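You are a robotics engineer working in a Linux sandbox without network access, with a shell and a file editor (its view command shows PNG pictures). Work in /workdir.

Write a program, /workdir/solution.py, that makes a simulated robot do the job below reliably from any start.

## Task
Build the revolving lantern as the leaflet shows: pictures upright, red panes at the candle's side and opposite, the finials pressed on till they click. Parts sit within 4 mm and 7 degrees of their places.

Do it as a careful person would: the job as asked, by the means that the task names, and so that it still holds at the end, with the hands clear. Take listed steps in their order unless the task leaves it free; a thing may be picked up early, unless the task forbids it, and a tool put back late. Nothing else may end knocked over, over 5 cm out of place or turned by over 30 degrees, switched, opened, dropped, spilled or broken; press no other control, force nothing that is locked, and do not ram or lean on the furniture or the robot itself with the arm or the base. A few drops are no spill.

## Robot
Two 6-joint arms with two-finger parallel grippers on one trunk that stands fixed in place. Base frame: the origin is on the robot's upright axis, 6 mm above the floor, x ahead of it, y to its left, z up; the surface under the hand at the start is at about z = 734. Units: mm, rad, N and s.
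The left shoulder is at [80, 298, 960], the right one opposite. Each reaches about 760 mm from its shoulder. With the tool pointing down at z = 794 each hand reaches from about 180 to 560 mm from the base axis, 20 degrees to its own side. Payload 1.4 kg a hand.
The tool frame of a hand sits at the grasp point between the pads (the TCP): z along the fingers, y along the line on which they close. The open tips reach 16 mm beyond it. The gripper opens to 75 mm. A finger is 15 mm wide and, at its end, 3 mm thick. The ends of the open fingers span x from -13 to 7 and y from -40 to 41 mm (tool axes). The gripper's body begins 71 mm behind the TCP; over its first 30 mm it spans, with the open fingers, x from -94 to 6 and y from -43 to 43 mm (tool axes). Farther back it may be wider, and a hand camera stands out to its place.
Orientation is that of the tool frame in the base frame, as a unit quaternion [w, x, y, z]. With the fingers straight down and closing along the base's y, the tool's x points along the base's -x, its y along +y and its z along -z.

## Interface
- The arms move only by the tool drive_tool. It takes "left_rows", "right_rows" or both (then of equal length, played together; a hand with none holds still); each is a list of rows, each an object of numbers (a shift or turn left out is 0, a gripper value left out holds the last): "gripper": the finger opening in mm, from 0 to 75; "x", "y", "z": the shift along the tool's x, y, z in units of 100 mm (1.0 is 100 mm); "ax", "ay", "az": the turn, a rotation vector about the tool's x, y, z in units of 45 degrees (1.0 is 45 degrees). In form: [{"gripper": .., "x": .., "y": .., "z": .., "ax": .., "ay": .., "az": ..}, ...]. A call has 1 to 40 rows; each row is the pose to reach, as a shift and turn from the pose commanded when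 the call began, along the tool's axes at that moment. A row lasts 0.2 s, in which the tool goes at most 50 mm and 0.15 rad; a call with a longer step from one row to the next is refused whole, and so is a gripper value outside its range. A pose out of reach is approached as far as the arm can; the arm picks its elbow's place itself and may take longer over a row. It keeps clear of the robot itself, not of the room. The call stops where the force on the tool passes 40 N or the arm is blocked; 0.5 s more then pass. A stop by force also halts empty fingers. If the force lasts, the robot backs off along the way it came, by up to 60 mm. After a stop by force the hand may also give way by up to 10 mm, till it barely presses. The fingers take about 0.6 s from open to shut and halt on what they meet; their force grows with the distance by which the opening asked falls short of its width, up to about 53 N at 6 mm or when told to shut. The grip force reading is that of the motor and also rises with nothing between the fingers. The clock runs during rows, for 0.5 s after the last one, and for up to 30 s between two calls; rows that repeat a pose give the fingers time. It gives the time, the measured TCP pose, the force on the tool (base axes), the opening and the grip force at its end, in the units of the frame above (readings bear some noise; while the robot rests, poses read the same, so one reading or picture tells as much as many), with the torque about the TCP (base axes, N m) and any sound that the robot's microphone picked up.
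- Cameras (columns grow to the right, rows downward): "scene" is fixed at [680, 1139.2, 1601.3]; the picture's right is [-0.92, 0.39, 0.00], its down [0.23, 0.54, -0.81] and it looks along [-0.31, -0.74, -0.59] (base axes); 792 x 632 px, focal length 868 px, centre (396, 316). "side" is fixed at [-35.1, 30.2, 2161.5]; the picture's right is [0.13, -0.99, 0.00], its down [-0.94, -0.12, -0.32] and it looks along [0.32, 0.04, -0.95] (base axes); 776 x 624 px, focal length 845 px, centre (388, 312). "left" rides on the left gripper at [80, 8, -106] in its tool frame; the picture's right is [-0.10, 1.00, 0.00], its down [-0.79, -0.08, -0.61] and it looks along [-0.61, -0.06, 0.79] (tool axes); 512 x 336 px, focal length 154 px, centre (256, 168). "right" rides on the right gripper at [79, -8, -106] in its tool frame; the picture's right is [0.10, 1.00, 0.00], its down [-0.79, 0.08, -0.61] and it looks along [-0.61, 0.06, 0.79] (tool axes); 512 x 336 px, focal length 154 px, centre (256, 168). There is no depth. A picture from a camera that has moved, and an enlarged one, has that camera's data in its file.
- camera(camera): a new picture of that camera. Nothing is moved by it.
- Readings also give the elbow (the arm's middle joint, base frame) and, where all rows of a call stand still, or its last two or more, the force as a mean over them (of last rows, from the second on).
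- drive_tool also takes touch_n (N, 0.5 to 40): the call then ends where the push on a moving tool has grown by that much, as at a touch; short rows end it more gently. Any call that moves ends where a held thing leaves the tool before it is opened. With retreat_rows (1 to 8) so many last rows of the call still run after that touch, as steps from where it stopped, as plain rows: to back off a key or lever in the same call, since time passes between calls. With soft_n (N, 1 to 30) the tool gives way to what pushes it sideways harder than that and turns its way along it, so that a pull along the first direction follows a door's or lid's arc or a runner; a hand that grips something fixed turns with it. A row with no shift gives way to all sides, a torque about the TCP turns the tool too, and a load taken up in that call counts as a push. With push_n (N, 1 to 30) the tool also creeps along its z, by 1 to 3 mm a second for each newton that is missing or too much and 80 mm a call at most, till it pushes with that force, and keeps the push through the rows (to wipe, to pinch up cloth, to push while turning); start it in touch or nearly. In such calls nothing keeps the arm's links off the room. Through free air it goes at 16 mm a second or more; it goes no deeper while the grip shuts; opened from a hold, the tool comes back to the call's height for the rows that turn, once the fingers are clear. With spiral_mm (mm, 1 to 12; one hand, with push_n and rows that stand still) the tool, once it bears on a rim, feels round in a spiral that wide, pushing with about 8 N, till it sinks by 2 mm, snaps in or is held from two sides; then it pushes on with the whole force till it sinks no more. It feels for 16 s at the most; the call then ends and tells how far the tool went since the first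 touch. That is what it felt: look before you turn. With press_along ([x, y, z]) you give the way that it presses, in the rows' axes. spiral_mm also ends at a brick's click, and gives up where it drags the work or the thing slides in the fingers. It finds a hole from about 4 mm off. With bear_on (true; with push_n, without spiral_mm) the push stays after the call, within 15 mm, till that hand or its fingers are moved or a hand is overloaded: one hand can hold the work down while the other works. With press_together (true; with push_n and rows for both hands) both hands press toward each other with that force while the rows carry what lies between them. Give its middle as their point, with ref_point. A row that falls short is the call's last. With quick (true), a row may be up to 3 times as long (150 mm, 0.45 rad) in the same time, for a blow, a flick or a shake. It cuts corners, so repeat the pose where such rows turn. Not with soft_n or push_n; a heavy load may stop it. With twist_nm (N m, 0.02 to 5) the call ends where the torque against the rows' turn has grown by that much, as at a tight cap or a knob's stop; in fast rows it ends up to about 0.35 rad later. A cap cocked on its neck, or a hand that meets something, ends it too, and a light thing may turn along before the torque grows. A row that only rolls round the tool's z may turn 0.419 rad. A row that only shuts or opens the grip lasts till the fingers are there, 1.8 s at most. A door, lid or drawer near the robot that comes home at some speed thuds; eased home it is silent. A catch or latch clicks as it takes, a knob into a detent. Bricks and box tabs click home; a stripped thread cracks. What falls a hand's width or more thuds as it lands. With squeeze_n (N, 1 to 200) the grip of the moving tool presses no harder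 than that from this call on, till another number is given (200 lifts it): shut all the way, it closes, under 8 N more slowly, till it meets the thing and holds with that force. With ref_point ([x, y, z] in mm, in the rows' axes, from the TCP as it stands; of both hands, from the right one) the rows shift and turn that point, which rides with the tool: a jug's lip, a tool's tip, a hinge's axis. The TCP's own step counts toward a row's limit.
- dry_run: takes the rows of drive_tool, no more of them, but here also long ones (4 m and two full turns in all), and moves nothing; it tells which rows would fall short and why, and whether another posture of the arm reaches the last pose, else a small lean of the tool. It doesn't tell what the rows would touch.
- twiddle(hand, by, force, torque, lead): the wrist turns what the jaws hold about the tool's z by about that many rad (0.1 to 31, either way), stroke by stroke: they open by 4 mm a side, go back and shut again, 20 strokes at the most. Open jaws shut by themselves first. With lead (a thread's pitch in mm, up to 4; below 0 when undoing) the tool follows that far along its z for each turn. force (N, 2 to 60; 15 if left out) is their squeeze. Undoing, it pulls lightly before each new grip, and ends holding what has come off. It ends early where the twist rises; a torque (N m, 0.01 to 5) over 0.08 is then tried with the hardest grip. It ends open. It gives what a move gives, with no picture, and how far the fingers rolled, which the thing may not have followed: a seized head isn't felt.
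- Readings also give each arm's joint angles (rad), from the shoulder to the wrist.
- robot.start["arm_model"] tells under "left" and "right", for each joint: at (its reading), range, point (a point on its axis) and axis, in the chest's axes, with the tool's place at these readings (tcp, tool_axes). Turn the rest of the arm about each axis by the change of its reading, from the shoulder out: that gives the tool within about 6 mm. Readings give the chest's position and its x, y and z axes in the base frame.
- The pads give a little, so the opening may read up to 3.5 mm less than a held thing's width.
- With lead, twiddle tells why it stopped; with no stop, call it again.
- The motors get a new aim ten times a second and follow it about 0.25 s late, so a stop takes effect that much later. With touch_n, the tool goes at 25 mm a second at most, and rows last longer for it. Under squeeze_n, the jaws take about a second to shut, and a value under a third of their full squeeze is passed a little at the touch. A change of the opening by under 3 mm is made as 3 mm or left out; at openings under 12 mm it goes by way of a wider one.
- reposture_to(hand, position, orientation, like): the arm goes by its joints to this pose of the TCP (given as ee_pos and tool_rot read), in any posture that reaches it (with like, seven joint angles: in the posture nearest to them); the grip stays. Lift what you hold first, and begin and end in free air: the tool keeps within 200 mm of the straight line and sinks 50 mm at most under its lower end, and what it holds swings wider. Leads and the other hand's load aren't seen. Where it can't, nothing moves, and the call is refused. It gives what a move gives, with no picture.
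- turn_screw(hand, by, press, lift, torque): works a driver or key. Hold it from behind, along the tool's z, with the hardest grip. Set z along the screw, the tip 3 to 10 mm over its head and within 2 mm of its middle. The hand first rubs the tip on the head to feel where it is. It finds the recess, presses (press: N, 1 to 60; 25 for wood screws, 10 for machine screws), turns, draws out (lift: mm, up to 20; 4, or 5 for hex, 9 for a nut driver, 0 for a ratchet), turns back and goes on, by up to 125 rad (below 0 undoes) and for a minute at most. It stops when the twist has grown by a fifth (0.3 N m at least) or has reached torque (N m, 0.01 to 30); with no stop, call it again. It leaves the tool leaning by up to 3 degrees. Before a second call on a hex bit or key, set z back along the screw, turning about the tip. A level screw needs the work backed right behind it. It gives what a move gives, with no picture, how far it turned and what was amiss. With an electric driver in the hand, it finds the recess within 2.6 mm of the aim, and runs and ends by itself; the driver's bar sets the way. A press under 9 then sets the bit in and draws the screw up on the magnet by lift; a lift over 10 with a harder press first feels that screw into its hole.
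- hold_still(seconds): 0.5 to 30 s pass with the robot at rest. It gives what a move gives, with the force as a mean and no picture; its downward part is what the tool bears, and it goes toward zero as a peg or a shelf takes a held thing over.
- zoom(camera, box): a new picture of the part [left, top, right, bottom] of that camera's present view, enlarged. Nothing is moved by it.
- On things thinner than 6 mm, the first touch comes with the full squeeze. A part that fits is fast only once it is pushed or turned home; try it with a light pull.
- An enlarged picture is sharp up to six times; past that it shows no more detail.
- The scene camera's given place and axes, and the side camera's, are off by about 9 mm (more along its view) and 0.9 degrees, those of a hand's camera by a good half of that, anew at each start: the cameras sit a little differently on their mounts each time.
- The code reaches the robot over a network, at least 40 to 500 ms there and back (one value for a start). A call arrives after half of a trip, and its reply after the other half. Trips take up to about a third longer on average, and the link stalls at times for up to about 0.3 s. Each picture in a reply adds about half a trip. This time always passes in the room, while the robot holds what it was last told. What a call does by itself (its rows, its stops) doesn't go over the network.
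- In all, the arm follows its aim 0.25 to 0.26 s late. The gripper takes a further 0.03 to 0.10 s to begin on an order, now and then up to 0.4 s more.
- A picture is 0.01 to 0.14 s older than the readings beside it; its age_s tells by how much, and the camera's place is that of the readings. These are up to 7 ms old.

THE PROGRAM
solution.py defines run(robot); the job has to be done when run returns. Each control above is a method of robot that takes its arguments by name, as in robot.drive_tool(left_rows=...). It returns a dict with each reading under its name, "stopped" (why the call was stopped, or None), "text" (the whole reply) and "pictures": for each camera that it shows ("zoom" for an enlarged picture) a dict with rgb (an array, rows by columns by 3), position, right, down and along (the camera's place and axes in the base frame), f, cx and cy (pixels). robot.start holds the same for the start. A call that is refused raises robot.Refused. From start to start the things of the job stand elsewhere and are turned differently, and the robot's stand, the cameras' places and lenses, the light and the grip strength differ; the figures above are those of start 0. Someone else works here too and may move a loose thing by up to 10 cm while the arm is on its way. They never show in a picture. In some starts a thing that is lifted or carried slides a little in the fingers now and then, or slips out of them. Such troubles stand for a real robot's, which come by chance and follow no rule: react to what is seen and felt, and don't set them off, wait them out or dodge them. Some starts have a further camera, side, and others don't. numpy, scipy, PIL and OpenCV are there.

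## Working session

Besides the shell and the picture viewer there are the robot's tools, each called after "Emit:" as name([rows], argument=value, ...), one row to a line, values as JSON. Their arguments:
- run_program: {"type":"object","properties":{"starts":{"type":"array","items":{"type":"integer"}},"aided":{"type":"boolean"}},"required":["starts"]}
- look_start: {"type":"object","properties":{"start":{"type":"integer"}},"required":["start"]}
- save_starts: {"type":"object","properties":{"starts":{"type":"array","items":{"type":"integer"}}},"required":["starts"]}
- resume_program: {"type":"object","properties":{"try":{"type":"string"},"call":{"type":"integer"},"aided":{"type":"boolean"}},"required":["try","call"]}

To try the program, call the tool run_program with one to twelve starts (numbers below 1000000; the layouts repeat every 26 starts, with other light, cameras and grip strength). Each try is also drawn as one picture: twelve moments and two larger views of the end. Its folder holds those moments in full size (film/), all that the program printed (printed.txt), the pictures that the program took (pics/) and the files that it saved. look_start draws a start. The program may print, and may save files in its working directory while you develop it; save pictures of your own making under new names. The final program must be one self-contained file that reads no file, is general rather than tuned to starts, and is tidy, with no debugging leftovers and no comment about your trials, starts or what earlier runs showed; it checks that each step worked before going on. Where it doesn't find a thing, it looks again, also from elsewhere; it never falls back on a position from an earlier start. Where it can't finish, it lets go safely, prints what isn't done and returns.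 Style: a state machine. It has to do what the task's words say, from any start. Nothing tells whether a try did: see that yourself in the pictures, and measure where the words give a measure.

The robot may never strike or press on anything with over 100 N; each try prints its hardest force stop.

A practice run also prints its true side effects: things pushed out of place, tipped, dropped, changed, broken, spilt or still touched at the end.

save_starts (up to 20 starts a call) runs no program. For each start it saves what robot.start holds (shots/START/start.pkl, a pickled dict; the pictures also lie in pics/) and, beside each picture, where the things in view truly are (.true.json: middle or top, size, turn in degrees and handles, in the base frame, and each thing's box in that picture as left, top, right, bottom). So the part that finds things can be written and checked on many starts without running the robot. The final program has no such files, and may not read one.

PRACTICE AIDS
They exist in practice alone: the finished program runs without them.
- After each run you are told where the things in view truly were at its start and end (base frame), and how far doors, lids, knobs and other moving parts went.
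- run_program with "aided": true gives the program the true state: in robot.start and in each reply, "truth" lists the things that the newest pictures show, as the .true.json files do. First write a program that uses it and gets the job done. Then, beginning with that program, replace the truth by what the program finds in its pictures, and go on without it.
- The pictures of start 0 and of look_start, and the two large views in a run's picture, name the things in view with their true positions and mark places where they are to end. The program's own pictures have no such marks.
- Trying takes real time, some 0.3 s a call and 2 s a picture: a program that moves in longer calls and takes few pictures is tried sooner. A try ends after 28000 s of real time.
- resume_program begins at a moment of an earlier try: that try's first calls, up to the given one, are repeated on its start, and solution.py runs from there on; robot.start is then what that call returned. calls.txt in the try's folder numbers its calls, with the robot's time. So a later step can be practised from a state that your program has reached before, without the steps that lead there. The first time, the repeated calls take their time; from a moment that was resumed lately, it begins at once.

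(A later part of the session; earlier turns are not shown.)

```bash
cd /workdir && cat src/55_scene.py
```

```text
# ---------------------------------------------------------------- the scene

def turned(count, span=2 * PI, begin=0.0):
    return turn("z", begin + np.arange(count) * span / count)


def lying(count, middle, radius, degrees):
    """Poses of a long thing on its side, with that height of its axis over the origin."""
    return turned(count) @ shift(z=radius) @ turn("y", np.radians(degrees)) @ shift(z=-middle)


NUDGED = spread([10, 10, 0.1], [0.002, 0.002, 0.12])      # how a thing may have been pushed on the table
SLID = spread([5, 0.5, 5], [0.03, 0.12, 0.03])            # how it may have slid in the fingers, in the tool's axes
UNSEATED = spread(3, 0.05)                                # how it may sit wrong in its seat


class Thing(Node):
    """A part or a rack. rests are the poses in which it may lie on the table."""

    def __init__(self, belief, name, shape, rests=None):
        super().__init__(belief, None, pose(), np.zeros(6))
        self.name, self.shape, self.rests = name, shape, rests
        self.lost = True        # it has to be looked for
        self.solid = True       # the arms keep clear of where it was last seen

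    def known(self):
        return not self.lost and (not isinstance(self.parent, Thing) or self.parent.known())

    def rides_on(self, other):
        return self is other or not self.lost and isinstance(self.parent, Thing) and self.parent.rides_on(other)

    def forget(self):
        self.parent, self.value, self.lost = None, pose(), True

    def put(self, parent, world, sigma, axes=None):
        super().put(parent, world, sigma, axes)
        self.lost = False

    def middle(self):
        return apply(self.world(), self.shape.middle)

    def corners(self):
        return apply(self.world(), self.shape.corners)

    def gap(self, balls):
        """The least distance to the balls."""
        back, (middles, halves) = inv(self.world()), np.moveaxis(self.shape.boxes, 1, 0)
        centres = balls[..., :3] @ back[:3, :3].T + back[:3, 3]
        return (norm(np.maximum(np.abs(centres[..., None, :] - middles) - halves, 0)).min(-1) - balls[..., 3]).min(-1)


class Scene:
    """All that is known of the robot and the things, and the ways to learn more from pictures."""

    def __init__(self, robot):
        self.belief = belief = Belief()
        self.arms = [Arm(robot, belief, side) for side in ("left", "right")]
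        self.table = Node(belief, None, shift(z=740), spread([0, 0, 10], [0.001, 0.001, 0]))
        for arm, other in zip(self.arms, self.arms[::-1]):
            arm.camera, arm.other = Camera(robot, belief, arm.side, arm), other
        self.fixed = [Camera(robot, belief, name) for name in ("side", "scene") if name in robot.start["pictures"]]

        self.things = []
        self.trunk = self.add("trunk", trunk_shape())
        self.trunk.lost = False
        self.outline = self.add("outline", outline_shape())
        self.outline.solid = False
        self.base = self.add("base", base_shape(), turned(36))
        self.frame = self.add("top frame", frame_shape(), turned(9, PI / 2))
        self.leaflet = self.add("leaflet", leaflet_shape(), turned(32, 2.4, -1.2))
        self.post_rack = self.add("post rack", post_rack_shape(), turned(72))
        self.pane_rack = self.add("pane rack", pane_rack_shape(), turned(20, PI, -PI))
        self.wheel = self.add("vane wheel", wheel_shape(), turned(1))
        self.finials = [self.add("finial", finial_shape(), np.array([pose(), *lying(12, 12, 9.4, 88.2)])) for _ in CORNERS]
        self.candle = self.add("candle", candle_shape(), np.array([pose(), *lying(12, 18, 14, 90)]))
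        self.spindle = self.add("spindle", spindle_shape(), lying(72, 68, 7.5, 92))
        self.posts = [self.add("post", post_shape(), lying(72, 80, 9, 90)) for _ in POST_SLOTS]
        self.panes = [self.add("pane", pane_shape(), turned(18, PI) @ shift(0, 61, 1.5) @ turn("x", PI / 2))
                      for _ in PANE_SLOTS]
        for part, x in zip([self.spindle, *self.posts], (-110, *POST_SLOTS)):
            part.put(self.post_rack, shift(x, 0, 8), spread([0.5, 0.5, 0.2], [0.003, 0.003, 0.02]))
        for pane, y in zip(self.panes, PANE_SLOTS):
            pane.put(self.pane_rack, shift(0, y, 8) @ turn("x", -0.032 * np.sign(y)),
                     spread([1, 0.4, 0.2], [0.015, 0.002, 0.006]))

    def add(self, *description):
        self.things.append(Thing(self.belief, *description))
        return self.things[-1]

    def known(self):
        return [thing for thing in self.things if thing.known()]

    def family(self, thing):
        return [other for other in self.things if other.rides_on(thing)]

    def table_z(self):
        return apply(self.table.world(), [400, 0, 0])[2]

    def screen(self, camera, but=()):
        """A function that tells which points (camera axes) the robot or the things hide."""
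        back = inv(camera.world())
        bodies = [(thing.shape, thing.world()) for thing in self.known() if thing not in but]
        bodies += [(shape, arm.tool() @ X) for arm in self.arms if arm.hand not in but for shape, X in arm.fingers()]
        bodies = [(shape, inv(back @ T)) for shape, T in bodies]
        balls = np.vstack([arm.body_balls(arm.q)[:-len(CAMERA_BALLS) if arm is camera.arm else None] for arm in self.arms])
        balls = moved(back, balls) - [0, 0, 0, 3]

        def hidden(points):
            out = behind_balls(np.zeros(3), points, balls)
            for shape, T in bodies:
                out |= shape.hides(T[:3, 3], apply(T, points), 0.4)
            return out
        return hidden

    def coupling(self, view, node):
        """How the belief's errors move a node before the camera, as steps in its own axes."""
        return adjoint(inv(node.world())) @ (node.motion() - view.camera.motion())

    def match(self, view, node, group=None, bodies=None):
        group = group or [node]
        bodies = bodies or [(thing.shape, inv(node.world()) @ thing.world()) for thing in group]
        A, expected = self.coupling(view, node), inv(view.camera.world()) @ node.world()
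        return Match(view, bodies, self.screen(view.camera, group), expected, A @ self.belief.cov @ A.T)

    def accept(self, match, node, trust=1.0):
        """The Kalman update for a match."""
        belief, A = self.belief, self.coupling(match.view, node)
        cross = belief.cov @ A.T
        cov, saved, step = A @ cross + LEAST_DOUBT, belief.save(), np.zeros(len(cross))
        for _ in range(3):
            missing = to_step(inv(node.world()) @ match.view.camera.world() @ match.pose)
            step += cross @ np.linalg.solve(cov, missing)
            belief.restore(saved, step)
        jump = to_step(inv(match.expected) @ match.pose)
        bent = np.diag(spread(0.03 * norm(jump[:3]), 0.05 * norm(jump[3:])) ** 2)
        information = trust * match.information
        belief.cov -= cross @ np.linalg.solve(np.eye(6) + information @ (cov + bent), information) @ cross.T
        belief.cov = (belief.cov + belief.cov.T) / 2

    def look(self, cameras, things, places=None, margin=25):
        """Updates the things from enlarged pictures, by default of all of them; tells which it found."""
        places = np.vstack([thing.corners() for thing in things]) if places is None else places
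        views = [camera.take_of(places, margin) for camera in cameras]
        return [self.observe(views, thing) for thing in things]

    def observe(self, views, thing):
        """Whether a thing is about where it is believed to be; None if the pictures don't show that place.

        Only if it fits poorly there is it sought in the wider range to which it may have shifted.
        """
        before = self.belief.save()
        score = self.fit(views, thing)
        if score is None:
            return None
        best = self.belief.save()
        for order in itertools.permutations(views) if score < 0.7 else ():
            self.belief.restore(before)
            self.unsettle(thing)
            shifted = self.fit(order, thing) or 0
            if shifted > max(0.5, score + 0.08):
                score, best = shifted, self.belief.save()
        self.belief.restore(best if score > 0.45 else before)
        return bool(score > 0.45)

    def fit(self, views, thing):
        """Takes in the matches of a thing in the pictures; tells how well it fits them."""
        scores, counts = [], []
        for view in views:
            match = self.match(view, thing)
            if match.count >= 20:
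                scores.append(match.support - max(match.surprise - 12, 0) / 40)
                counts.append(match.count)
                if scores[-1] > 0.45:
                    self.accept(match, thing, ramp(scores[-1], 0.4, 0.75) ** 2)
        return np.average(scores, weights=counts) if counts else None

    def seek(self, views, thing, carrier, poses):
        """Tries poses for a thing on a carrier, and keeps the best one if it fits well."""
        best, most = None, 0.62
        thing.put(carrier, poses[0], np.zeros(6))
        before = self.belief.save()
        for T in poses:
            thing.put(carrier, T, np.zeros(6))
            self.unsettle(thing)
            score = self.fit(views, thing) or 0
            if score > most:
                best, most = self.belief.save(), score
            self.belief.restore(before)
        self.belief.restore(best or before)
        return best is not None

    def unsettle(self, thing, share=1.0):
        """Allows for a thing having shifted on what carries it."""
        if thing.parent is self.table:
            thing.doubt(share * NUDGED)
        elif isinstance(thing.parent, Thing):
            thing.doubt(share * UNSEATED)
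        else:
            thing.doubt(share * SLID, thing.parent.world())

    def check_table(self):
        """Marks as lost what a fixed camera shows to be gone from its place on the table."""
        unseen = things = [thing for thing in self.known() if thing.parent is self.table and thing is not self.leaflet]
        for camera in self.fixed:
            if unseen:
                overview = camera.take_of(np.vstack([thing.corners() for thing in unseen]), 25)
                verdicts = {thing: self.still_there(overview, thing, 12, 0) for thing in unseen}
                for thing in unseen:
                    if verdicts[thing] is False:
                        thing.lost = self.still_there(camera.take_of(thing.corners(), 35), thing, 30, 0.5) is False
                unseen = [thing for thing in unseen if verdicts[thing] is None]
        if any(thing.lost for thing in things):
            raise Trouble("no longer in its place: " + ", ".join(thing.name for thing in things if thing.lost))

    def still_there(self, view, thing, least_count, share):
        """Like observe, but the belief stays as it is."""
        before = self.belief.save()
        self.unsettle(thing, share)
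        match = self.match(view, thing)
        self.belief.restore(before)
        if match.count >= least_count and match.share > 0.4:
            return bool(min(match.support, match.colour() + 0.1) > 0.45)
        return None

    def redness(self, view, pane):
        """How red the visible spots on a pane's ground are."""
        T = inv(view.camera.world()) @ pane.world()
        spots = apply(T, PANE_GROUND)
        seen = view.shows(spots) & ~self.screen(view.camera, [pane])(spots) & (np.abs(unit(spots) @ T[:3, 1]) > 0.3)
        return view.at(view.colours["red"], spots[seen])

    def look_at_fingers(self, arm):
        """The fingers' edges tell how the camera sits on the hand."""
        tips = np.vstack([apply(arm.tool() @ X, shape.points) for shape, X in arm.fingers()])
        match = self.match(arm.camera.take_of(tips, 10), arm.hand, bodies=arm.fingers())
        if match.support > 0.5:
            self.accept(match, arm.hand, 0.05)

    def balance(self, view):
        """Takes the table's colour for the camera's white."""
        x, y = grid(np.arange(230, 650, 10), np.arange(-450, 450, 10))
        spots = apply(inv(view.camera.world()) @ self.table.world(), np.c_[x, y, 0 * x])
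        colours = view.at(view.rgb, spots[view.shows(spots) & ~self.screen(view.camera)(spots)]) + 1
        if len(colours) > 50:
            view.camera.white = np.median(colours[colours.min(1) >= np.quantile(colours.min(1), 0.4)], axis=0)

    def guesses(self, view, thing):
        """Places on the table where the colours suit the thing, best first, each with likely poses."""
        to_camera = inv(view.camera.world()) @ self.table.world()
        v, u = grid(np.arange(1, view.size[1], 3), np.arange(1, view.size[0], 3))
        rays = np.c_[(np.c_[u, v] - view.centre) / view.f, np.ones(len(u))]
        depth = to_camera[:3, 3] @ to_camera[:3, 2] / np.minimum(rays @ to_camera[:3, 2], -0.05)
        taken = self.screen(view.camera)(rays * depth[:, None]).reshape(len(np.unique(v)), -1).astype(np.uint8)
        taken = cv2.resize(cv2.dilate(taken, np.ones((3, 3))), view.size, interpolation=cv2.INTER_NEAREST)
        taken[[0, -1]] = taken[:, [0, -1]] = 1
        maps = {name: np.where(taken, 0.6 if name == "grey" else 0.35, image) for name, image in view.colours.items()}

        probes = [(colour, apply(inv(thing.world()) @ part.world(), points))
                  for part in self.family(thing) for colour, points in part.shape.probes]
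        step = np.clip(thing.shape.radius / 22, 2, 9)
        x, y = grid(np.arange(140, 900, step), np.arange(-700, 760, step))
        places, found = np.c_[x, y, 0 * x], []
        origins = apply(to_camera, places)
        for index, rest in enumerate(thing.rests):
            if thing.parent and len(self.family(thing)) > 1 and abs(wrap(yaw_of(rest) - yaw_of(thing.value))) > PI / 4:
                continue
            body = apply(rest, thing.shape.corners)
            outward = around(1, 0, 16)
            rim = outward * ((body @ outward.T).max(0)[:, None] + 9 + step) + UP * body[:, 2].mean()
            alive, score = np.flatnonzero(view.shows(origins)), 1.0
            for colour, points in [(c, apply(rest, p)) for c, p in probes] + [("grey", rim)]:
                value = view.at(maps[colour], origins[alive, None] + points @ to_camera[:3, :3].T).mean(1)
                kept = value > (0.15 if points is rim else 0.38)
                alive, score = alive[kept], (score * value)[kept]
            found.append(np.c_[score, places[alive, :2], np.full(len(alive), index)])
        found = np.vstack(found)
        found = found[np.argsort(-found[:, 0])]
        while len(found):
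            near = norm(found[:, 1:3] - found[0, 1:3]) < max(16, 0.4 * thing.shape.radius)
            best = [found[near & (found[:, 3] == index)] for index in dict.fromkeys(found[near, 3])][:13]
            yield [shift(*rows[rows[:, 0] > 0.95 * rows[0, 0], 1:3].mean(0)) @ thing.rests[int(rows[0, 3])] for rows in best]
            found = found[~near]

    def find(self, view, thing):
        """Looks for a lost thing in a picture, and checks each likely place in an enlarged one."""
        guesses = itertools.islice(self.guesses(view, thing), 3)
        return any(self.identify(view.camera, thing, self.table.world() @ np.array(poses)) for poses in guesses)

    def identify(self, camera, thing, poses):
        """Tries poses at one place on the table. The thing is lost if none of them fits."""
        family, doubt = self.family(thing), spread([6, 6, 0.1], [0.002, 0.002, min(0.2, 7 / thing.shape.radius)])
        thing.put(self.table, poses[0], doubt)
        view, matches = camera.take_of(np.vstack([part.corners() for part in family]), 20), []
        for T in poses[:13 if thing.shape.radius < 110 and len(family) == 1 else 4]:
            thing.put(self.table, T, doubt, shift(*apply(T, thing.shape.middle)))
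            matches += [(self.match(view, thing, group), T) for group in (family, [thing])[:len(family)]]
        match, T = max(matches, key=lambda m: m[0].support + 0.25 * (len(m[0].bodies) > 1))
        thing.put(self.table, T, doubt * [30, 30, 1, 1, 1, 3], shift(*apply(T, thing.shape.middle)))
        thing.lost = not self.believable(match, thing)
        if not thing.lost:
            self.accept(match, thing, 0.001 if thing is self.leaflet else 0.3)
        return not thing.lost

    def believable(self, match, thing):
        middle = apply(match.view.camera.world() @ match.pose, thing.shape.middle)
        apart = min(norm(middle - other.middle()) for other in self.known() if not other.rides_on(thing))
        least = {"leaflet": 0.25, "finial": 0.68}.get(thing.name, 0.55)
        return match.support > least and match.colour() > 0.55 and match.count > 25 and apart > 15
```

```bash
cd /workdir && cat src/60_plan.py
```

```text
# ---------------------------------------------------------------- planning

def grips_at(places, headings, leans, best_lean):
    """Tool poses for all combinations of the places, headings and leans (degrees), and their costs."""
    index, heading, lean = grid(np.arange(len(places)), headings, np.radians(leans))
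    return pose(None, np.array(places)[index]) @ pointing(heading, lean), 3 * (lean - np.radians(best_lean)) ** 2 + 0.3 * (index > 0)


ALL_WAYS = np.arange(24) * PI / 12
SQUARE_WAYS = np.arange(4) * PI / 2
FINGER_EDGE = np.array([[6, 0, 15], [-7.5, 0, 15], [-46, 0, -34]])
HOVER = 22.0        # a part is brought this far over its seat's rim before it is lowered


@dataclasses.dataclass(eq=False)
class Handling:
    """How a thing is taken: the width between the pads, the gap to leave, the way to lift, tool poses on it."""
    width: float
    gap: float
    lift: float
    grips: np.ndarray
    costs: np.ndarray


def low_grips(thing, height):
    """Grips with the fingertips at that height of a thing's axis, and clear of what it rests on."""
    world = thing.world()
    heading, most = np.arctan2(world[1, 2], world[0, 2]), 25 if isinstance(thing.parent, Thing) else 49
    ways = ([heading, heading + PI], range(-32, 49, 8)) if tilt_of(world) > 0.8 else (ALL_WAYS, range(0, most, 8))
    grips, costs = grips_at([apply(world, height * UP)], *ways, 15)
    grips = grips @ shift(z=-10)
    short = thing.corners()[:, 2].min() + 2 - apply(grips, FINGER_EDGE)[..., 2].min(1)
    return inv(world) @ shift(z=np.maximum(short, 0)) @ grips, costs / 2


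def handling(thing):
    """The ways to take a thing as it now stands or lies."""
    lying = tilt_of(thing.world()) > 0.8
    if thing.name == "finial":
        return Handling(18.5, 20, 45, *low_grips(thing, 12 if lying else 9))
    if thing.name == "post":
        upright = grips_at([116 * UP, 128 * UP], SQUARE_WAYS, range(-30, 76, 7), 30)
        return Handling(18, 26, 45, *(low_grips(thing, 105) if lying else upright))
    if thing.name == "spindle":
        upright = grips_at([116 * UP], ALL_WAYS, range(0, 76, 10), 30)
        return Handling(6, 26, 45, *(low_grips(thing, 70) if lying else upright))
    if thing.name == "candle":
        upright = grips_at([28 * UP], ALL_WAYS, range(0, 46, 9), 20)
        return Handling(28, 24, 45, *(low_grips(thing, 21) if lying else upright))
    if thing.name == "vane wheel":
        return Handling(14.8, 26, 45, *grips_at([63.5 * UP], ALL_WAYS, range(0, 61, 6), 30))
    if thing.name == "pane":
        places = [[x, 0, 112] for x in (0, -20, 20)]
        return Handling(3, 20, 55, *grips_at(places, SQUARE_WAYS[::2], range(-30, 61, 10), 20))
    if thing.name == "top frame":
        grips, costs = grips_at([[0, 59, 17]], SQUARE_WAYS[::2], range(-20, 41, 10), 20)
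        return Handling(30, 22, 45, (QUARTERS[:, None] @ grips).reshape(-1, 4, 4), np.tile(costs, 4))
    if thing.name == "pane rack":
        places = [[x, y, 32] for x in (-20, -46) for y in (PANE_SLOTS[0], PANE_SLOTS[-1])]
        grips, costs = grips_at(places, [0], (10, 25, 40, 50, 54), 30)
        return Handling(17.6, 17, 30, (QUARTERS[::2, None] @ grips).reshape(-1, 4, 4), np.tile(costs, 2))
    grips, costs = grips_at([[0, -59, 12.5]], SQUARE_WAYS[::2], (0, 10, 20, 30), 10)
    return Handling(33, 15, 35, grips @ shift(3, 0, -14), costs)


def hooking(thing):
    """The ways to put shut fingertips into the base's well, or one finger behind an outer pane in the rack."""
    if thing.name == "base":
        grips, costs = grips_at([[*WELL, 11]], ALL_WAYS, (15, 25, 35), 25)
        return Handling(0, 0, 25, grips @ shift(z=-16), costs)
    grips, costs = grips_at([[-39, -35, 42]], [0.15, 0.3, 0.45, 0.6, 0.75], (48, 54, 60), 54)
    costs += 3 * (grips[:, 1, 2] / grips[:, 0, 2]) ** 2
    grips, mirror = grips @ shift(0, -16, -16), np.diag([1, -1, 1, 1])
    grips = QUARTERS[::2, None] @ np.vstack([grips, mirror @ grips @ mirror])
    return Handling(0, 32, 25, grips.reshape(-1, 4, 4), np.tile(costs, 4))


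@dataclasses.dataclass(eq=False)
class Seat:
    """A place for a thing, carried by a node. The poses where() @ turns will all do, each at its cost."""
    name: str
    on: Node
    where: typing.Callable
    turns: np.ndarray
    costs: typing.Any = 0.0
    rims: tuple = ()        # the heights over the seat at which the part can catch on its way in
    tip: float = 0.0        # the height on the part of what has to be aimed best
    spare: float = 0.0      # the last of the way, which the fingers can't go
    part: Thing = None
    unsnapped: bool = False     # a snap fit that has yet to click

    @property
    def depth(self):
        return max(self.rims, default=0)

    def goals(self):
        return shift(z=self.spare) @ self.where() @ self.turns

    def actual(self):
        return self.part.world() if self.part else self.where()

    def holds(self, part):
        """Whether a part sits here well within what the job allows, or ready to be snapped on."""
        off, proud = inv(self.where()) @ part.world(), 5 * self.unsnapped
        x, y, z = apply(off, part.shape.middle) - part.shape.middle
        return np.hypot(x, y) < 3.2 and -3.2 < z < 3.2 + proud and tilt_of(off) < 0.11 + proud / 40


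@dataclasses.dataclass(eq=False)
class Transfer:
    """An arm, its grip on a thing, and the turn in which it brings the thing to a seat."""
    cost: float
    arm: Arm
    thing: Thing
    how: Handling
    grip: np.ndarray
    seat: Seat = None
    turn: np.ndarray = None

    def goal(self):
        return self.seat.where() @ self.turn

    def cameras(self):
        return [self.arm.other.camera, self.arm.camera] if self.seat.rims else [self.arm.camera]


def first(transfers):
    return next(filter(None, transfers), None)


def cheapest(transfers):
    return min(filter(None, transfers), key=lambda transfer: transfer.cost, default=None)


@contextlib.contextmanager
def imagined(arm, q):
    real, arm.calibration.q = arm.q, q
    try:
        yield
    finally:
        arm.calibration.q = real


@contextlib.contextmanager
def supposed(things, there):
    """Plans as if the things were there, or as if they were not."""
    real = [thing.solid for thing in things]
    for thing in things:
        thing.solid = there
    try:
        yield
    finally:
        for thing, solid in zip(things, real):
            thing.solid = solid


def ball_gap(a, b):
    return (norm(a[..., :, None, :3] - b[..., None, :, :3]) - a[..., :, None, 3] - b[..., None, :, 3]).min((-1, -2))


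class Planner:
    """Chooses grips, ways and viewpoints that the arms reach without touching anything."""

    def __init__(self, scene):
        self.scene = scene
        self.random = np.random.default_rng(1)
        self.daring = 0.0       # from 0 to 1: how much of the usual margins may be given up

    def gaps(self, balls, but=(), floors=(), table=0.0):
        """The distances from the balls to the table and each thing. Table and floors count as that much lower."""
        return [(balls[..., 2] - balls[..., 3]).min(-1) - self.scene.table_z() + table] + [
            thing.gap(balls) + table * (thing in floors) for thing in self.scene.things if thing.solid and thing not in but]

    def gap(self, balls, but):
        """The least distance from the balls to the things."""
        return np.min(self.gaps(balls, but)[1:], 0)

    def clearances(self, arm, q, opening, load=None, gripped=(), beside=()):
        """The gaps (mm) between the parts of the arm and all else. load is a thing and its pose in the tool's axes.

        The fingers may touch the things in gripped, and the load those in beside.
        """
        scene, body, fingers = self.scene, arm.body_balls(q), arm.finger_balls(q, opening)
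        upper, carried = len(LINK_BALLS[1]), scene.family(load[0]) if load else []
        hand = np.concatenate([body[..., -len(CAMERA_BALLS) - len(LINK_BALLS[6]):, :], fingers[..., ::4, :]], -2)
        gaps = [*self.gaps(body[..., upper:, :], carried, table=4), ball_gap(hand, body[..., :upper + 4, :]) + 8,
                *self.gaps(fingers, [*carried, *gripped], (scene.base, scene.frame), 12),
                scene.trunk.gap(moved(arm.linkage.tool(q), GUARD_BALLS)) - 7]
        if load:
            balls = moved(arm.tool(q) @ load[1], load[0].shape.balls)
            gaps += [*self.gaps(balls, [*carried, *beside], table=15), ball_gap(balls, body[..., :upper, :])]
        return gaps

    def clearance(self, *posture, **options):
        return np.min(self.clearances(*posture, **options), 0)

    def all_balls(self, arm, q, load=None):
        parts = [arm.body_balls(q), arm.finger_balls(q, arm.opening)[..., ::2, :]]
        return np.concatenate(parts + ([moved(arm.tool(q) @ load[1], load[0].shape.balls)] if load else []), -2)

    def way(self, arm, goal, opening, margin=18.0):
        """Corners, as joint angles, of a short free way to the goal."""
        load = arm.held and (arm.held, arm.held.value)
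        other, ends = self.all_balls(arm.other, arm.other.q), np.array([arm.q, goal])

        def room(q):
            return np.array([*self.clearances(arm, q, opening, load), ball_gap(self.all_balls(arm, q, load), other) - 15])

        raised, inside = arm.joints((shift(z=[40, 80, 140, 200])[:, None] @ arm.tool(ends)).reshape(-1, 4, 4))
        others = ends[0] + self.random.uniform(-0.1, 1.1, (160, 1)) * (ends[1] - ends[0])
        others += self.random.normal(size=(160, 6)) * 0.15 + self.random.uniform(size=(160, 2)) @ [
            [0, -0.9, 0.6, 0.1, 0, 0], [0, 0, -0.6, 0.3, 0, 0]]
        nodes = np.vstack([raised[inside > 0.05], np.clip(others, arm.linkage.low + 0.15, arm.linkage.high - 0.15)])
        nodes = np.vstack([ends, nodes[room(nodes).min(0) > margin + 8]])
        levers, at_ends = np.array([400, 400, 330, 220, 170, 110]), room(ends)
        lengths = norm((nodes[:, None] - nodes) * levers) + 40
        for _ in range(250):
            before, route = dijkstra(lengths, indices=1, return_predecessors=True)[1], [0]
            while before[route[-1]] >= 0:
                route.append(before[route[-1]])
            if route[-1] != 1:
                break
            for a, b in zip(route, route[1:]):
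                leg = np.linspace(nodes[a], nodes[b], int(lengths[a, b] / 14))
                needed = (at_ends[:, None] - 4 + 0.1 * norm((leg[:, None] - ends) * levers)).min(2)
                if (room(leg) < np.minimum(margin, needed)).any():
                    lengths[a, b] = lengths[b, a] = 0
                    break
            else:
                return nodes[route[1:]]
        raise NoWay(f"the {arm.side} arm has no free way")

    def strain(self, arm, tools, rise):
        """Joint angles at the tool poses and above them, and a cost for being near the arm's limits."""
        q, inside = arm.joints(shift(z=np.linspace(0, rise, 3))[:, None] @ tools)
        cost = 4 * ramp(inside, 0.35, 0) ** 2 + 2 * ramp(q[..., 2], 1.0, 0.2) ** 2 + 0.5 * q[..., 4] ** 2 + 0.1 * q[..., 5] ** 2
        cost += 6 * ramp(tools[..., 2, 2], -0.55, 0)
        return q, np.where((inside > 0.08 - 0.07 * self.daring) & (np.abs(q[..., 4]) < 1.3), cost, np.inf).max(0)

    def crowding(self, clearance):
        return np.where(clearance > 3 - 4 * self.daring, 9 * ramp(clearance, 14, -2) ** 2, np.inf)

    def grip_costs(self, arm, thing, how):
        """The cost of taking a thing by each of its grips; infinite where the arm can't."""
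        q, costs = self.strain(arm, thing.world() @ how.grips, how.lift)
        usable = np.flatnonzero(np.isfinite(costs))
        if len(usable):
            room = self.clearance(arm, q[:, usable], how.width + how.gap, gripped=[thing]).min(0)
            costs[usable] += how.costs[usable] + self.crowding(room) + self.random.uniform(0, 0.1, len(usable))
        return costs

    def delivery(self, arm, thing, how, costs, seat):
        """The best of an arm's grips and a seat's turns for lowering a thing into it, if any will do."""
        grip, goal = grid(np.flatnonzero(np.isfinite(costs)), np.arange(len(seat.turns)))
        if len(grip) == 0:
            return None
        q, total = self.strain(arm, seat.goals()[goal] @ how.grips[grip], seat.depth + HOVER)
        total += costs[grip] + np.broadcast_to(seat.costs, len(seat.turns))[goal]
        order, best = np.argsort(total)[:min(1500, np.isfinite(total).sum())], None
        for begin in range(0, len(order), 60):
            batch = order[begin:begin + 60]
            if best and total[batch[0]] > best.cost - 0.3:
                break
            load = thing, inv(how.grips[grip[batch]])
            room = self.clearance(arm, q[:, batch], how.width + 14, load, beside=self.scene.family(seat.on)).min(0)
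            cost = total[batch] + self.crowding(room)
            if np.isfinite(cost.min()):
                k = batch[cost.argmin()]
                best = cheapest([best, Transfer(cost.min(), arm, thing, how, how.grips[grip[k]], seat, seat.turns[goal[k]])])
        return best

    def transfer(self, thing, seat):
        """The best way to take a thing from where it is to a seat, if there is one."""
        how = handling(thing)
        return cheapest(self.delivery(arm, thing, how, self.grip_costs(arm, thing, how), seat) for arm in self.scene.arms)

    def onward(self, arm, seat):
        """The best way to bring what an arm holds to a seat, if there is one."""
        how = Handling(arm.opening, 0, 0, inv(arm.held.value)[None], np.zeros(1))
        return self.delivery(arm, arm.held, how, how.costs, seat)

    def prospects(self, thing, poses, seat):
        """For each pose to which a thing might be shifted: what it would cost to bring it on to the seat."""
        how, best = handling(thing), np.full(len(poses), np.inf)
        for arm, k in itertools.product(self.scene.arms, self.random.permutation(len(how.grips))[:45]):
            plan = self.delivery(arm, thing, how, np.where(np.arange(len(how.grips)) == k, how.costs, np.inf), seat)
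            if plan:
                q, cost = self.strain(arm, poses @ plan.grip, how.lift)
                better = np.flatnonzero(plan.cost + cost < best)
                if len(better) and thing.parent is self.scene.table:
                    with supposed([thing], there=False):
                        cost[better] += self.crowding(self.clearance(arm, q[0, better], how.width + how.gap) - 2)
                best = np.minimum(best, plan.cost + cost)
        return best

    def viewpoint(self, arm, points, but=(), across=None, busy=None, distance=260, roll=0.8, margin=30):
        """Joint angles from which the arm's camera sees the points.

        It looks across the given direction, and keeps away from the other arm's postures in busy.
        """
        low, high = np.transpose([[-1.5, 1.5], [-0.7, 1.1], [0.7, 2.4], [-0.2, 1.2], [-0.7, 0.7], [-roll, roll]])
        q = self.random.uniform(low, high, (6000, 6))
        q[:, 3] = PI - q[:, 1:4].sum(1)
        q = q[((q > arm.linkage.low + 0.1) & (q < arm.linkage.high - 0.1)).all(1)]
        if across is not None:
            q[0] = arm.q
        eyes, whole = arm.tool(q) @ arm.camera.value, arm.camera.whole
        target = apply(inv(eyes), points.mean(0))
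        sight = unit(points.mean(0) - eyes[:, :3, 3])
        cost = np.log(norm(target) / distance) ** 2 * 6 + 0.25 * norm(q - arm.q) * (across is not None)
        cost += 20 * ramp((np.abs(whole.pixels(target) - whole.centre) / whole.size).max(1), 0.3, 0.5) ** 2
        if across is None:
            cost += 4 * ramp(sight[:, 2], -0.6, 0) + self.random.uniform(0, 2, len(q))
        else:
            cost += 5 * (unit(sight[:, :2]) @ unit(across[:2])) ** 4 + 6 * (sight[:, 2] + 0.45) ** 2
        busy, best = np.array([arm.other.q] if busy is None else [*busy, arm.other.q]), (np.inf, None)
        others = [self.all_balls(arm.other, at) + [0, 0, 0, 20] for at in busy] + [np.c_[points, np.full(len(points), 30)]]
        for batch in np.split(np.argsort(cost)[:1500], 15):
            if cost[batch[0]] > best[0] - 1:
                break
            balls = self.all_balls(arm, q[batch])
            room = np.min([ball_gap(balls, other) for other in others] + [self.clearance(arm, q[batch], 75)], 0)
            for k in batch[room > margin][:25]:
                with imagined(arm, q[k]), imagined(arm.other, busy[0]):
                    seen = apply(inv(arm.camera.world()), points)
                    hidden = ~whole.shows(seen) | self.scene.screen(arm.camera, but)(seen)
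                best = min(best, (cost[k] + 8 * hidden.mean(), k))
        if best[1] is None:
            raise NoWay(f"the {arm.side} camera has no place to look from")
        return q[best[1]]
```

```bash
cd /workdir && cat src/70_work.py src/90_dev.py
```

```text
# ---------------------------------------------------------------- skills

WEIGHTS = {"base": 3.0, "candle": 0.15, "spindle": 0.6, "vane wheel": 0.15, "post": 0.35, "pane": 0.4,
           "top frame": 0.9, "finial": 0.35}
SWINGS = shift(z=8) @ turn("y", [0, -0.3, 0.3, -0.6, 0.6, -0.9, 0.9, -1.2, 1.2]) @ shift(z=-8)


class Worker:
    """The moves that the job is made of. Each checks its outcome and raises Trouble if it is wrong."""

    def __init__(self, scene):
        self.scene, self.planner = scene, Planner(scene)

    # ------------------------------------------------------------ getting about

    def travel(self, arm, goal, opening=None):
        widest = max(arm.opening, opening or 0)
        try:
            corners = self.planner.way(arm, goal, widest)
        except NoWay:
            if not arm.other.held:
                arm.other.glide(self.planner.way(arm.other, self.rest(arm.other), arm.other.opening))
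            corners = self.planner.way(arm, goal, widest, 10)
        arm.glide(corners, opening)

    @staticmethod
    def rest(arm):
        """The posture in which an arm is high and swung out of every camera's way."""
        return np.array([1.35 * np.sign(arm.linkage.root[1]), -0.1, 1.35, 1.5, 0, 0])

    def park(self, *arms):
        for arm in arms:
            if norm(arm.q - self.rest(arm)) > 0.2 and not arm.held:
                self.travel(arm, self.rest(arm))

    def make_room(self, arm, postures):
        """Sends the other arm away if it is near these postures."""
        balls = self.planner.all_balls
        if ball_gap(balls(arm, postures), balls(arm.other, arm.other.q)).min() < 45:
            self.park(arm.other)

    def face(self, arm, things, **options):
        """Takes an arm's camera to where it sees the things."""
        points = np.vstack([moved(thing.world(), thing.shape.balls)[::4, :3] for thing in things])
        self.travel(arm, self.planner.viewpoint(arm, points, things, **options), 75)

    def back_off(self, arm):
        """Checks whether the hand still holds its thing, and lifts it if it is close to anything."""
        if arm.held:
            arm.grip(0)
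            if arm.opening < 0.4 * arm.held_width:
                arm.held.forget()
                arm.held, arm.load = None, 0.0
        load = arm.held and (arm.held, arm.held.value)
        if self.planner.clearance(arm, arm.q, arm.opening, load) < 8:
            q, inside = arm.joints(shift(z=np.arange(10, 190, 10)) @ arm.tool())
            q = q[:max(1, np.argmin(np.r_[inside, -1] > 0))]
            arm.follow(q[:np.argmax(np.minimum(self.planner.clearance(arm, q, arm.opening, load), 15)) + 1])

    # ------------------------------------------------------------ taking things

    def relocate(self, camera, thing):
        """Makes sure where a thing is before the fingers go down to it."""
        scene, before, missing = self.scene, thing.world(), thing
        if thing.name == "finial" and thing.parent is scene.table:
            spot = shift(*thing.middle()[:2], thing.corners()[:, 2].min())
            found = scene.identify(camera, thing, spot @ turn("z", yaw_of(before)) @ thing.rests)
        else:
            carriers = [thing.parent] if isinstance(thing.parent, Thing) else []
            scene.unsettle(thing, 0.2)
            *carried, found = scene.look([camera], [*carriers, thing], thing.corners(), 40)
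            missing = thing.parent if carried == [False] else thing
        if not found:
            missing.lost = True
            scene.find(camera.take(), missing)
            raise Trouble(f"the {missing.name} is not where it was")
        change = to_step(inv(before) @ thing.world())
        if norm(change[:3]) > 20 or norm(change[3:]) > 0.25:
            raise Trouble(f"the {thing.name} lies otherwise than planned for")

    def approach(self, plan):
        """Brings the fingers over a thing, looks at it, and goes down to the grip."""
        arm, thing, how = plan.arm, plan.thing, plan.how

        def tool(height):
            return shift(z=height) @ thing.world() @ plan.grip

        postures = arm.solve(tool(np.array([how.lift, 0])))
        self.make_room(arm, postures)
        self.travel(arm, postures[0], how.width + how.gap)
        self.relocate(arm.camera, thing)
        bias = np.zeros(6)
        for top, bottom in (how.lift, how.lift - 18), (how.lift - 6, 3), (18, 0), (18, 0), (18, 0):
            arm.stroke(*tool(np.array([top, bottom])) @ from_step(-bias), 0.5)
            miss = to_step(inv(tool(bottom)) @ arm.tool())
            bias += 0.6 * miss
            if norm(miss[:3]) > 12:
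                raise Trouble(f"the fingers don't get to the {thing.name}")
            if bottom == 0 and norm(miss[:3]) < 2:
                break

    def grasp(self, plan):
        arm, thing, how = plan.arm, plan.thing, plan.how
        self.approach(plan)
        arm.grip(0)
        if not max(how.width - 4.5, 1) < arm.opening < how.width + 4:
            arm.grip(how.width + how.gap)
            raise Trouble(f"the fingers missed the {thing.name}")
        held = inv(arm.tool()) @ thing.world()
        step = to_step(held @ plan.grip) * [1, 0, 1, 0, 1, 0]
        thing.put(arm.hand, arm.tool() @ from_step(step) @ inv(plan.grip), spread([2, 1, 2], 0.04), arm.tool())
        arm.held, arm.held_width, arm.heard = thing, arm.opening, ""

    def pick(self, plan):
        arm, thing = plan.arm, plan.thing
        self.grasp(plan)
        arm.load = WEIGHTS[thing.name]
        arm.line(shift(z=plan.how.lift) @ arm.tool(), 7)
        self.scene.unsettle(thing, 0.3)
        if arm.opening < 0.4 * arm.held_width:
            raise Trouble(f"the {thing.name} has slipped out of the fingers")
        if self.scene.look([arm.camera], [thing]) == [False]:
            self.find_in_fingers(arm, [arm.camera])

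    def find_in_fingers(self, arm, cameras):
        """Finds a held thing that has swung far round between the pads."""
        poses = arm.tool() @ SWINGS @ arm.held.value
        views = [camera.take_of(np.vstack(apply(poses, arm.held.shape.corners)), 10) for camera in cameras]
        if not self.scene.seek(views, arm.held, arm.hand, poses):
            raise Trouble(f"the {arm.held.name} is not seen in the fingers")

    # ------------------------------------------------------------ putting things in their seats

    def carry(self, plan):
        """Brings the held thing over its seat, with the other hand's camera watching."""
        arm, seat, goal = plan.arm, plan.seat, plan.goal()
        postures = arm.solve(shift(z=[seat.depth, seat.spare, seat.depth + HOVER]) @ goal @ plan.grip)
        if not seat.rims:
            self.make_room(arm, postures)
            self.scene.check_table()
            self.travel(arm, postures[-1])
            return
        balls = plan.thing.shape.balls[:, :3]
        lowest = balls[balls[:, 2] < balls[:, 2].min() + 1]
        points = np.vstack([part[np.linspace(0, len(part) - 1, 12).astype(int)] for part in (lowest, balls)])
        points = apply(shift(z=seat.depth) @ goal, points)
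        across = points.mean(0) - (arm.tool(postures[0]) @ arm.camera.value)[:3, 3]
        lookout = self.planner.viewpoint(arm.other, points, [plan.thing], across, postures)
        self.travel(arm.other, lookout, 75)
        self.scene.check_table()
        self.travel(arm, postures[-1])
        if norm(arm.other.q - lookout) > 0.1:
            self.travel(arm.other, lookout)

    def watch(self, plan):
        """Looks at a part and at what is round its seat; tells whether the part is found."""
        scene, part, seat = self.scene, plan.thing, plan.seat
        places = np.vstack([part.corners(), part.corners() - min(2 * seat.depth, 40) * UP])
        around_it = [thing for thing in scene.family(seat.on) if thing is not part]
        *others, found = scene.look(plan.cameras(), [*around_it, part], places)
        if others.count(False) > others.count(True):
            seat.on.lost = True
            raise Trouble(f"the {seat.on.name} is not where it was")
        return found

    def insert(self, plan):
        """Lowers the held part into its seat, in strokes that each make up for the last ones' misses."""
        arm, part, seat = plan.arm, plan.thing, plan.seat
        bias, tip, rims, first_goal = np.zeros(6), shift(z=seat.tip), list(seat.rims), plan.goal()

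        def tool(height, aside=(0, 0)):
            return shift(*aside, height) @ plan.goal() @ tip @ from_step(-bias) @ inv(part.value @ tip)

        def stroke(rim, depth, aside=(0, 0)):
            arm.stroke(tool(rim + 18, aside), tool(rim - depth, aside), 0.6)
            return to_step(inv(shift(*aside, rim - depth) @ plan.goal() @ tip) @ part.world() @ tip)

        def seen(share):
            """How far the part is beside its seat, and how high over it."""
            self.scene.unsettle(part, share)
            if not self.watch(plan):
                self.find_in_fingers(arm, plan.cameras())
            if norm((plan.goal() - first_goal)[:2, 3]) > 20:
                raise Trouble(f"{seat.name} has shifted")
            x, y, z = ((part.world() - plan.goal()) @ tip)[:3, 3]
            return np.hypot(x, y), z

        seen(0.4)
        for _ in range(4):
            bias += 0.8 * stroke(seat.depth, -5)
            if not rims or seen(0.08)[0] < 6:
                break
        else:
            raise Trouble(f"the {part.name} does not get over {seat.name}")
        failures = 0
        while rims:
            aside = 0.5 * np.sqrt(max(failures - 2, 0)) * np.array([np.cos(2.4 * failures), np.sin(2.4 * failures)])
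            bias += 0.4 * stroke(rims[0], 6, aside) * [1, 1, 0, 1, 1, 1]
            beside, height = seen(0.08)
            if height < rims[0] - 2.5 and beside < 7:
                rims.pop(0)
            elif (failures := failures + 1) > 12:
                raise Trouble(f"the {part.name} does not go into {seat.name}")
        arm.line(tool(seat.spare - 1.5), 5)
        for force in (8, 16, 26, None) if seat.rims and not seat.unsnapped else ():
            if seen(0.15)[1] < seat.spare + 1.8:
                break
            if force is None:
                raise Trouble(f"the {part.name} sticks in {seat.name}")
            arm.press(force)

    def release(self, arm, carrier, world, lift):
        """Lets go of the held thing, which is expected to settle at that pose, and rises clear of it."""
        thing = arm.held
        arm.relax()
        arm.grip(arm.opening + 15)
        arm.held = None
        thing.put(carrier, world, np.zeros(6))
        self.scene.unsettle(thing, 0.3)
        arm.line(shift(z=lift) @ arm.tool(), 7)

    def leave(self, plan):
        """Lets go of a part in its seat and checks that it sits there. A snap fit held from above is pressed home first."""
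        arm, part, seat = plan.arm, plan.thing, plan.seat
        pressed = seat.unsnapped and arm.tool()[2, 2] < -0.83
        for force in (14, 22, 29, 35) if pressed else ():
            if not arm.clicked():
                arm.press(force)
        seat.unsnapped &= not arm.clicked()
        self.release(arm, seat.on, shift(z=2 * seat.unsnapped) @ plan.goal(), 36)
        if not self.watch(plan):
            part.lost = True
            raise Trouble(f"the {part.name} did not stay at {seat.name}")
        if seat.on is self.scene.base and seat.rims and not seat.holds(part):
            raise Trouble(f"the {part.name} does not sit right at {seat.name}")
        seat.part = part
        if pressed and seat.unsnapped:
            raise Trouble(f"the finial on {seat.name} does not click")

    def press_home(self, seat):
        """Takes a finial that rests on its peg from above, and presses it home."""
        plan = self.planner.transfer(seat.part, Seat(seat.name, seat.on, seat.part.world, turned(1)))
        if plan is None:
            raise Trouble(f"no hand reaches the finial on {seat.name}")
        self.grasp(plan)
        self.leave(dataclasses.replace(plan, seat=seat))

    def set_down(self, plan):
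        """Puts the held thing down without looking."""
        arm = plan.arm
        self.travel(arm, arm.solve(shift(z=plan.seat.depth + HOVER) @ plan.goal() @ plan.grip))
        arm.line(plan.goal() @ plan.grip, 5)
        self.release(arm, plan.seat.on, plan.goal(), 36)

    # ------------------------------------------------------------ sliding things over the table

    def drag(self, plan, way):
        """Hooks a thing that is too far to take, and draws it nearer by the vector way."""
        arm, thing = plan.arm, plan.thing
        self.approach(plan)
        arm.line(shift(*way) @ arm.tool(), 6)
        arm.relax()
        arm.line(shift(*-4 * unit(way)) @ arm.tool() @ shift(z=-45), 8)
        thing.put(self.scene.table, shift(*0.6 * way) @ thing.world(), NUDGED)
        if not self.scene.identify(arm.camera, thing, thing.world() @ turn("z", [0, -0.25, 0.25])):
            raise Trouble(f"the {thing.name} is not where it was drawn to")

    def slide(self, plan, way):
        """Grips a thing and slides it over the table, through the poses of a straight way."""
        arm, thing, table = plan.arm, plan.thing, self.scene.table
        self.make_room(arm, arm.solve(way @ plan.grip))
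        self.grasp(plan)
        aim = way[-1] @ inv(thing.value)
        try:
            arm.line(aim, 8)
            arm.line(shift(*0.8 * (aim - arm.tool())[:2, 3]) @ aim, 5)
        finally:
            there = inv(table.world()) @ thing.world()
            self.release(arm, table, table.world() @ shift(*there[:2, 3]) @ turn("z", yaw_of(there)), plan.how.lift)
        self.scene.unsettle(thing)
        self.relocate(arm.camera, thing)


# ================================================================ DEV ONLY
import warnings; warnings.filterwarnings('ignore', 'Duplicate')
import io, pickle, time, zipfile, zlib, base64, traceback
np.set_printoptions(linewidth=200, suppress=True, precision=1)
class D: n = 0; t = 0; job = None; robot = None; pic = None; rec = None; text = ''; recs = []; truth = []
def log(*a):
    with open('log.txt', 'a') as f: print(D.n, *a, file=f)
def f6(s): return '[%.1f %.1f %.1f|%.0f %.0f %.0f]' % (*s[:3], *(1000 * np.asarray(s[3:])))
def store(name, data):
    with zipfile.ZipFile('rec.zip', 'a') as z: z.writestr(name, data)
def flush():
    for r in D.recs: store('%04d.pkl' % r['n'], pickle.dumps(r))
    D.recs = []; D.rec = None
class Proxy:
    def __getattr__(self, k):
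        v = getattr(D.robot, k)
        if k in ('start', 'Refused'): return v
        def call(**kw):
            if k not in ('zoom', 'camera') or len(D.recs) > 20: flush()
            r = v(**kw); D.n += 1; D.t = r.get('time_s', D.t)
            if 'truth' in r: D.truth = r['truth']
            if k in ('zoom', 'camera'):
                p = dict(r['pictures']['zoom' if k == 'zoom' else kw['camera']])
                p['rgb'] = cv2.imencode('.jpg', p['rgb'][:, :, ::-1], [1, 90, cv2.IMWRITE_JPEG_SAMPLING_FACTOR, cv2.IMWRITE_JPEG_SAMPLING_FACTOR_444])[1].tobytes()
                D.rec = dict(n=D.n, cam=kw['camera'], pic=p, m=[], truth=r.get('truth')); D.recs.append(D.rec)
            else:
                odd = [l for l in r['text'].split('\n') if not l.startswith(('left_', 'right_', 'time_s', 'chest', 'stopped', 'left joints', 'right joints'))]
                if odd or r['stopped']: log('TEXT', r['stopped'], odd)
            return r
        return call
def snap(S):
    N = S.belief.nodes
    return dict(v=[(n.value, N.index(n.parent) if getattr(n, 'parent', None) is not None else None, getattr(n, 'lost', None)) for n in N],
                a=[(a.q, a.opening, a.calibration.side_of_play) for a in S.arms])
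def hook(cls, name):
    def deco(f):
        old = getattr(cls, name)
        def new(self, *a, **k): return f(old, self, *a, **k)
        new.__name__ = name; setattr(cls, name, new)
    return deco
def shapes(S): return {t.name: t.shape for t in S.things}
class P(pickle.Pickler):
    def persistent_id(self, o):
        if isinstance(o, Proxy): return 'P'
        if isinstance(o, Shape): return 'S' + [k for k, t in ((t.name, t.shape) for t in D.job.scene.things) if t is o][0]
        if isinstance(o, type) and globals().get(o.__name__) is o: return 'G' + o.__name__
class U(pickle.Unpickler):
    def persistent_load(self, k):
        return Proxy() if k == 'P' else globals()[k[1:]] if k[0] == 'G' else globals()[{'top frame': 'frame', 'vane wheel': 'wheel'}.get(k[1:], k[1:]).replace(' ', '_') + '_shape']()
@hook(Job, 'step')
def _(old, job):
    D.job = job
    if not OFFLINE and job.state.name in ('DECIDE', 'CARRY', 'INSERT', 'RECOVER'):
        b = io.BytesIO(); P(b).dump(job); store('ck%04d' % D.n, zlib.compress(b.getvalue()))
    if job.state.name not in ('DECIDE', 'PICK', 'INSERT', 'LET_GO'): log('== %s t=%.0f cpu=%.0f' % (job.state.name, D.t, time.process_time()))
    if job.state.name == STOP_AT: job.state = State.DONE; return
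    old(job)
@hook(Trouble, '__init__')
def _(old, e, *a): log('TROUBLE', *a); old(e, *a)
@hook(Camera, 'take')
def _(old, cam, *a):
    view = old(cam, *a); view.rec = D.rec; return view
@hook(Scene, 'match')
def _(old, S, view, node, group=None, bodies=None):
    m = old(S, view, node, group, bodies); name = getattr(node, 'name', 'fingers'); R = view.rec
    m.e = e = dict(name=name, i=S.belief.nodes.index(node), sup=m.support, sur=m.surprise, count=m.count, exp=m.expected, pose=m.pose, cov=m.cov, ok=False, n=len(m.bodies))
    if 'snap' not in R: R['snap'] = snap(S); R['white'] = view.camera.white
    if m.count >= 12: R['m'].append(e)
    return m
@hook(Scene, 'accept')
def _(old, S, m, node, *a):
    m.e['ok'] = True; old(S, m, node, *a)
def brief(R=None):
    out = {}; M = (R or D.rec)['m']
    for e in M:
        if e['i'] not in out or (e['ok'], e['sup']) > (out[e['i']]['ok'], out[e['i']]['sup']): out[e['i']] = e
    return ' '.join('%s%s:%.0f/%.0f/%.1f%s' % ('' if e['ok'] else '!', e['name'].split()[-1][:4], e['sup'] * 100, e['sur'], norm(e['pose'][:3, 3] - e['exp'][:3, 3]), '*' * (sum(x['i'] == e['i'] for x in M) > 1)) for e in out.values() if e['count'] >= 20)
@hook(Scene, 'look')
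def _(old, S, cams, *a, **k):
    r = old(S, cams, *a, **k)
    for R in D.recs[-len(cams):]: log('  look', R['n'], R['cam'][0], brief(R))
    return r
@hook(Scene, 'seek')
def _(old, S, views, t, *a):
    r = old(S, views, t, *a); log('  SEEK', r, [brief(v.rec) for v in views], t.middle()); return r
@hook(Scene, 'identify')
def _(old, S, cam, t, *a, **k):
    r = old(S, cam, t, *a, **k); log('  identify', cam.name, brief(), t.middle()); return r
@hook(Scene, 'look_at_fingers')
def _(old, S, arm):
    old(S, arm); log('  fingers', arm.side, brief(), f6(to_step(inv(arm.told_mount) @ arm.camera.value)))
def lean(T): return 'lean %.0f' % np.degrees(np.arccos(min(1, -T[2, 2])) * -np.sign(T[2, 0]))
@hook(Worker, 'approach')
def _(old, W, plan, *a):
    log('GRASP', plan.thing.name if plan.how.width else 'HOOK', plan.arm.side, plan.thing.middle(), lean(plan.thing.world() @ plan.grip), 'cost %.1f' % plan.cost)
    D.ref = lambda: (plan.thing.world() @ plan.grip, plan.arm.tool(), plan.arm)
    try: return old(W, plan, *a)
    finally: D.ref = None
@hook(Worker, 'insert')
def _(old, W, plan):
    arm, seat, spin = plan.arm, plan.seat, plan.turn
    part = arm.held; log('INSERT', part.name, seat.name, (seat.where() @ spin)[:3, 3], lean(arm.tool()), 'q', np.array2string(arm.q, precision=2))
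    D.ref = lambda: (seat.where() @ spin @ shift(z=seat.tip), part.world() @ shift(z=seat.tip), arm)
    return old(W, plan)
def err():
    if not getattr(D, 'ref', None): return ''
    G, T, arm = D.ref(); R = turn('z', -arm.q[0])[:3, :3]
    return f6(np.r_[R @ (T[:3, 3] - G[:3, 3]), R @ to_step(T @ inv(G))[3:]])
@hook(Worker, 'watch')
def _(old, W, *a, **k):
    r = old(W, *a, **k); log('  seen', err()); return r
for _name in 'stroke', 'line', 'press', 'grip', 'rub':
    if hasattr(Arm, _name):
        @hook(Arm, _name)
        def _(old, arm, *a, _name=_name, **k):
            r = old(arm, *a, **k); log(' ', _name, '%.0f' % a[0] if _name in ('press', 'grip') else '', err(), 'F', arm.force, 'open %.1f' % arm.opening); return r
@hook(Arm, 'glide')
def _(old, arm, corners, *a):
    old(arm, corners, *a); log('  glide', arm.side[0], len(corners), arm.tool()[:3, 3].round(), 'off %.0f' % (1000 * np.abs(arm.q - corners[-1]).max()), 'open %.1f' % arm.opening)
_print = print
def print(*a, **k):
    s = str(a[0])
    if k or not s.startswith('Not done: no part') and s != D.text or not D.text.startswith(s[:10]): _print(*a, **k)
    if not k: D.text = s
def run(robot):
    D.robot = robot
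    if CHECKPOINT:
        job = U(io.BytesIO(zlib.decompress(base64.b64decode(CHECKPOINT[1])))).load(); D.n = CHECKPOINT[0]
    else:
        job = Job(Proxy())
        for c in [*job.scene.fixed, *[a.camera for a in job.scene.arms]]: c.whole.rgb = c.whole.light = None
    try:
        exec(PATCH, globals(), dict(job=job)); job.run()
    except Exception: print(traceback.format_exc()[-900:]); log(traceback.format_exc())
    flush(); print('calls', D.n, 't', D.t)
```

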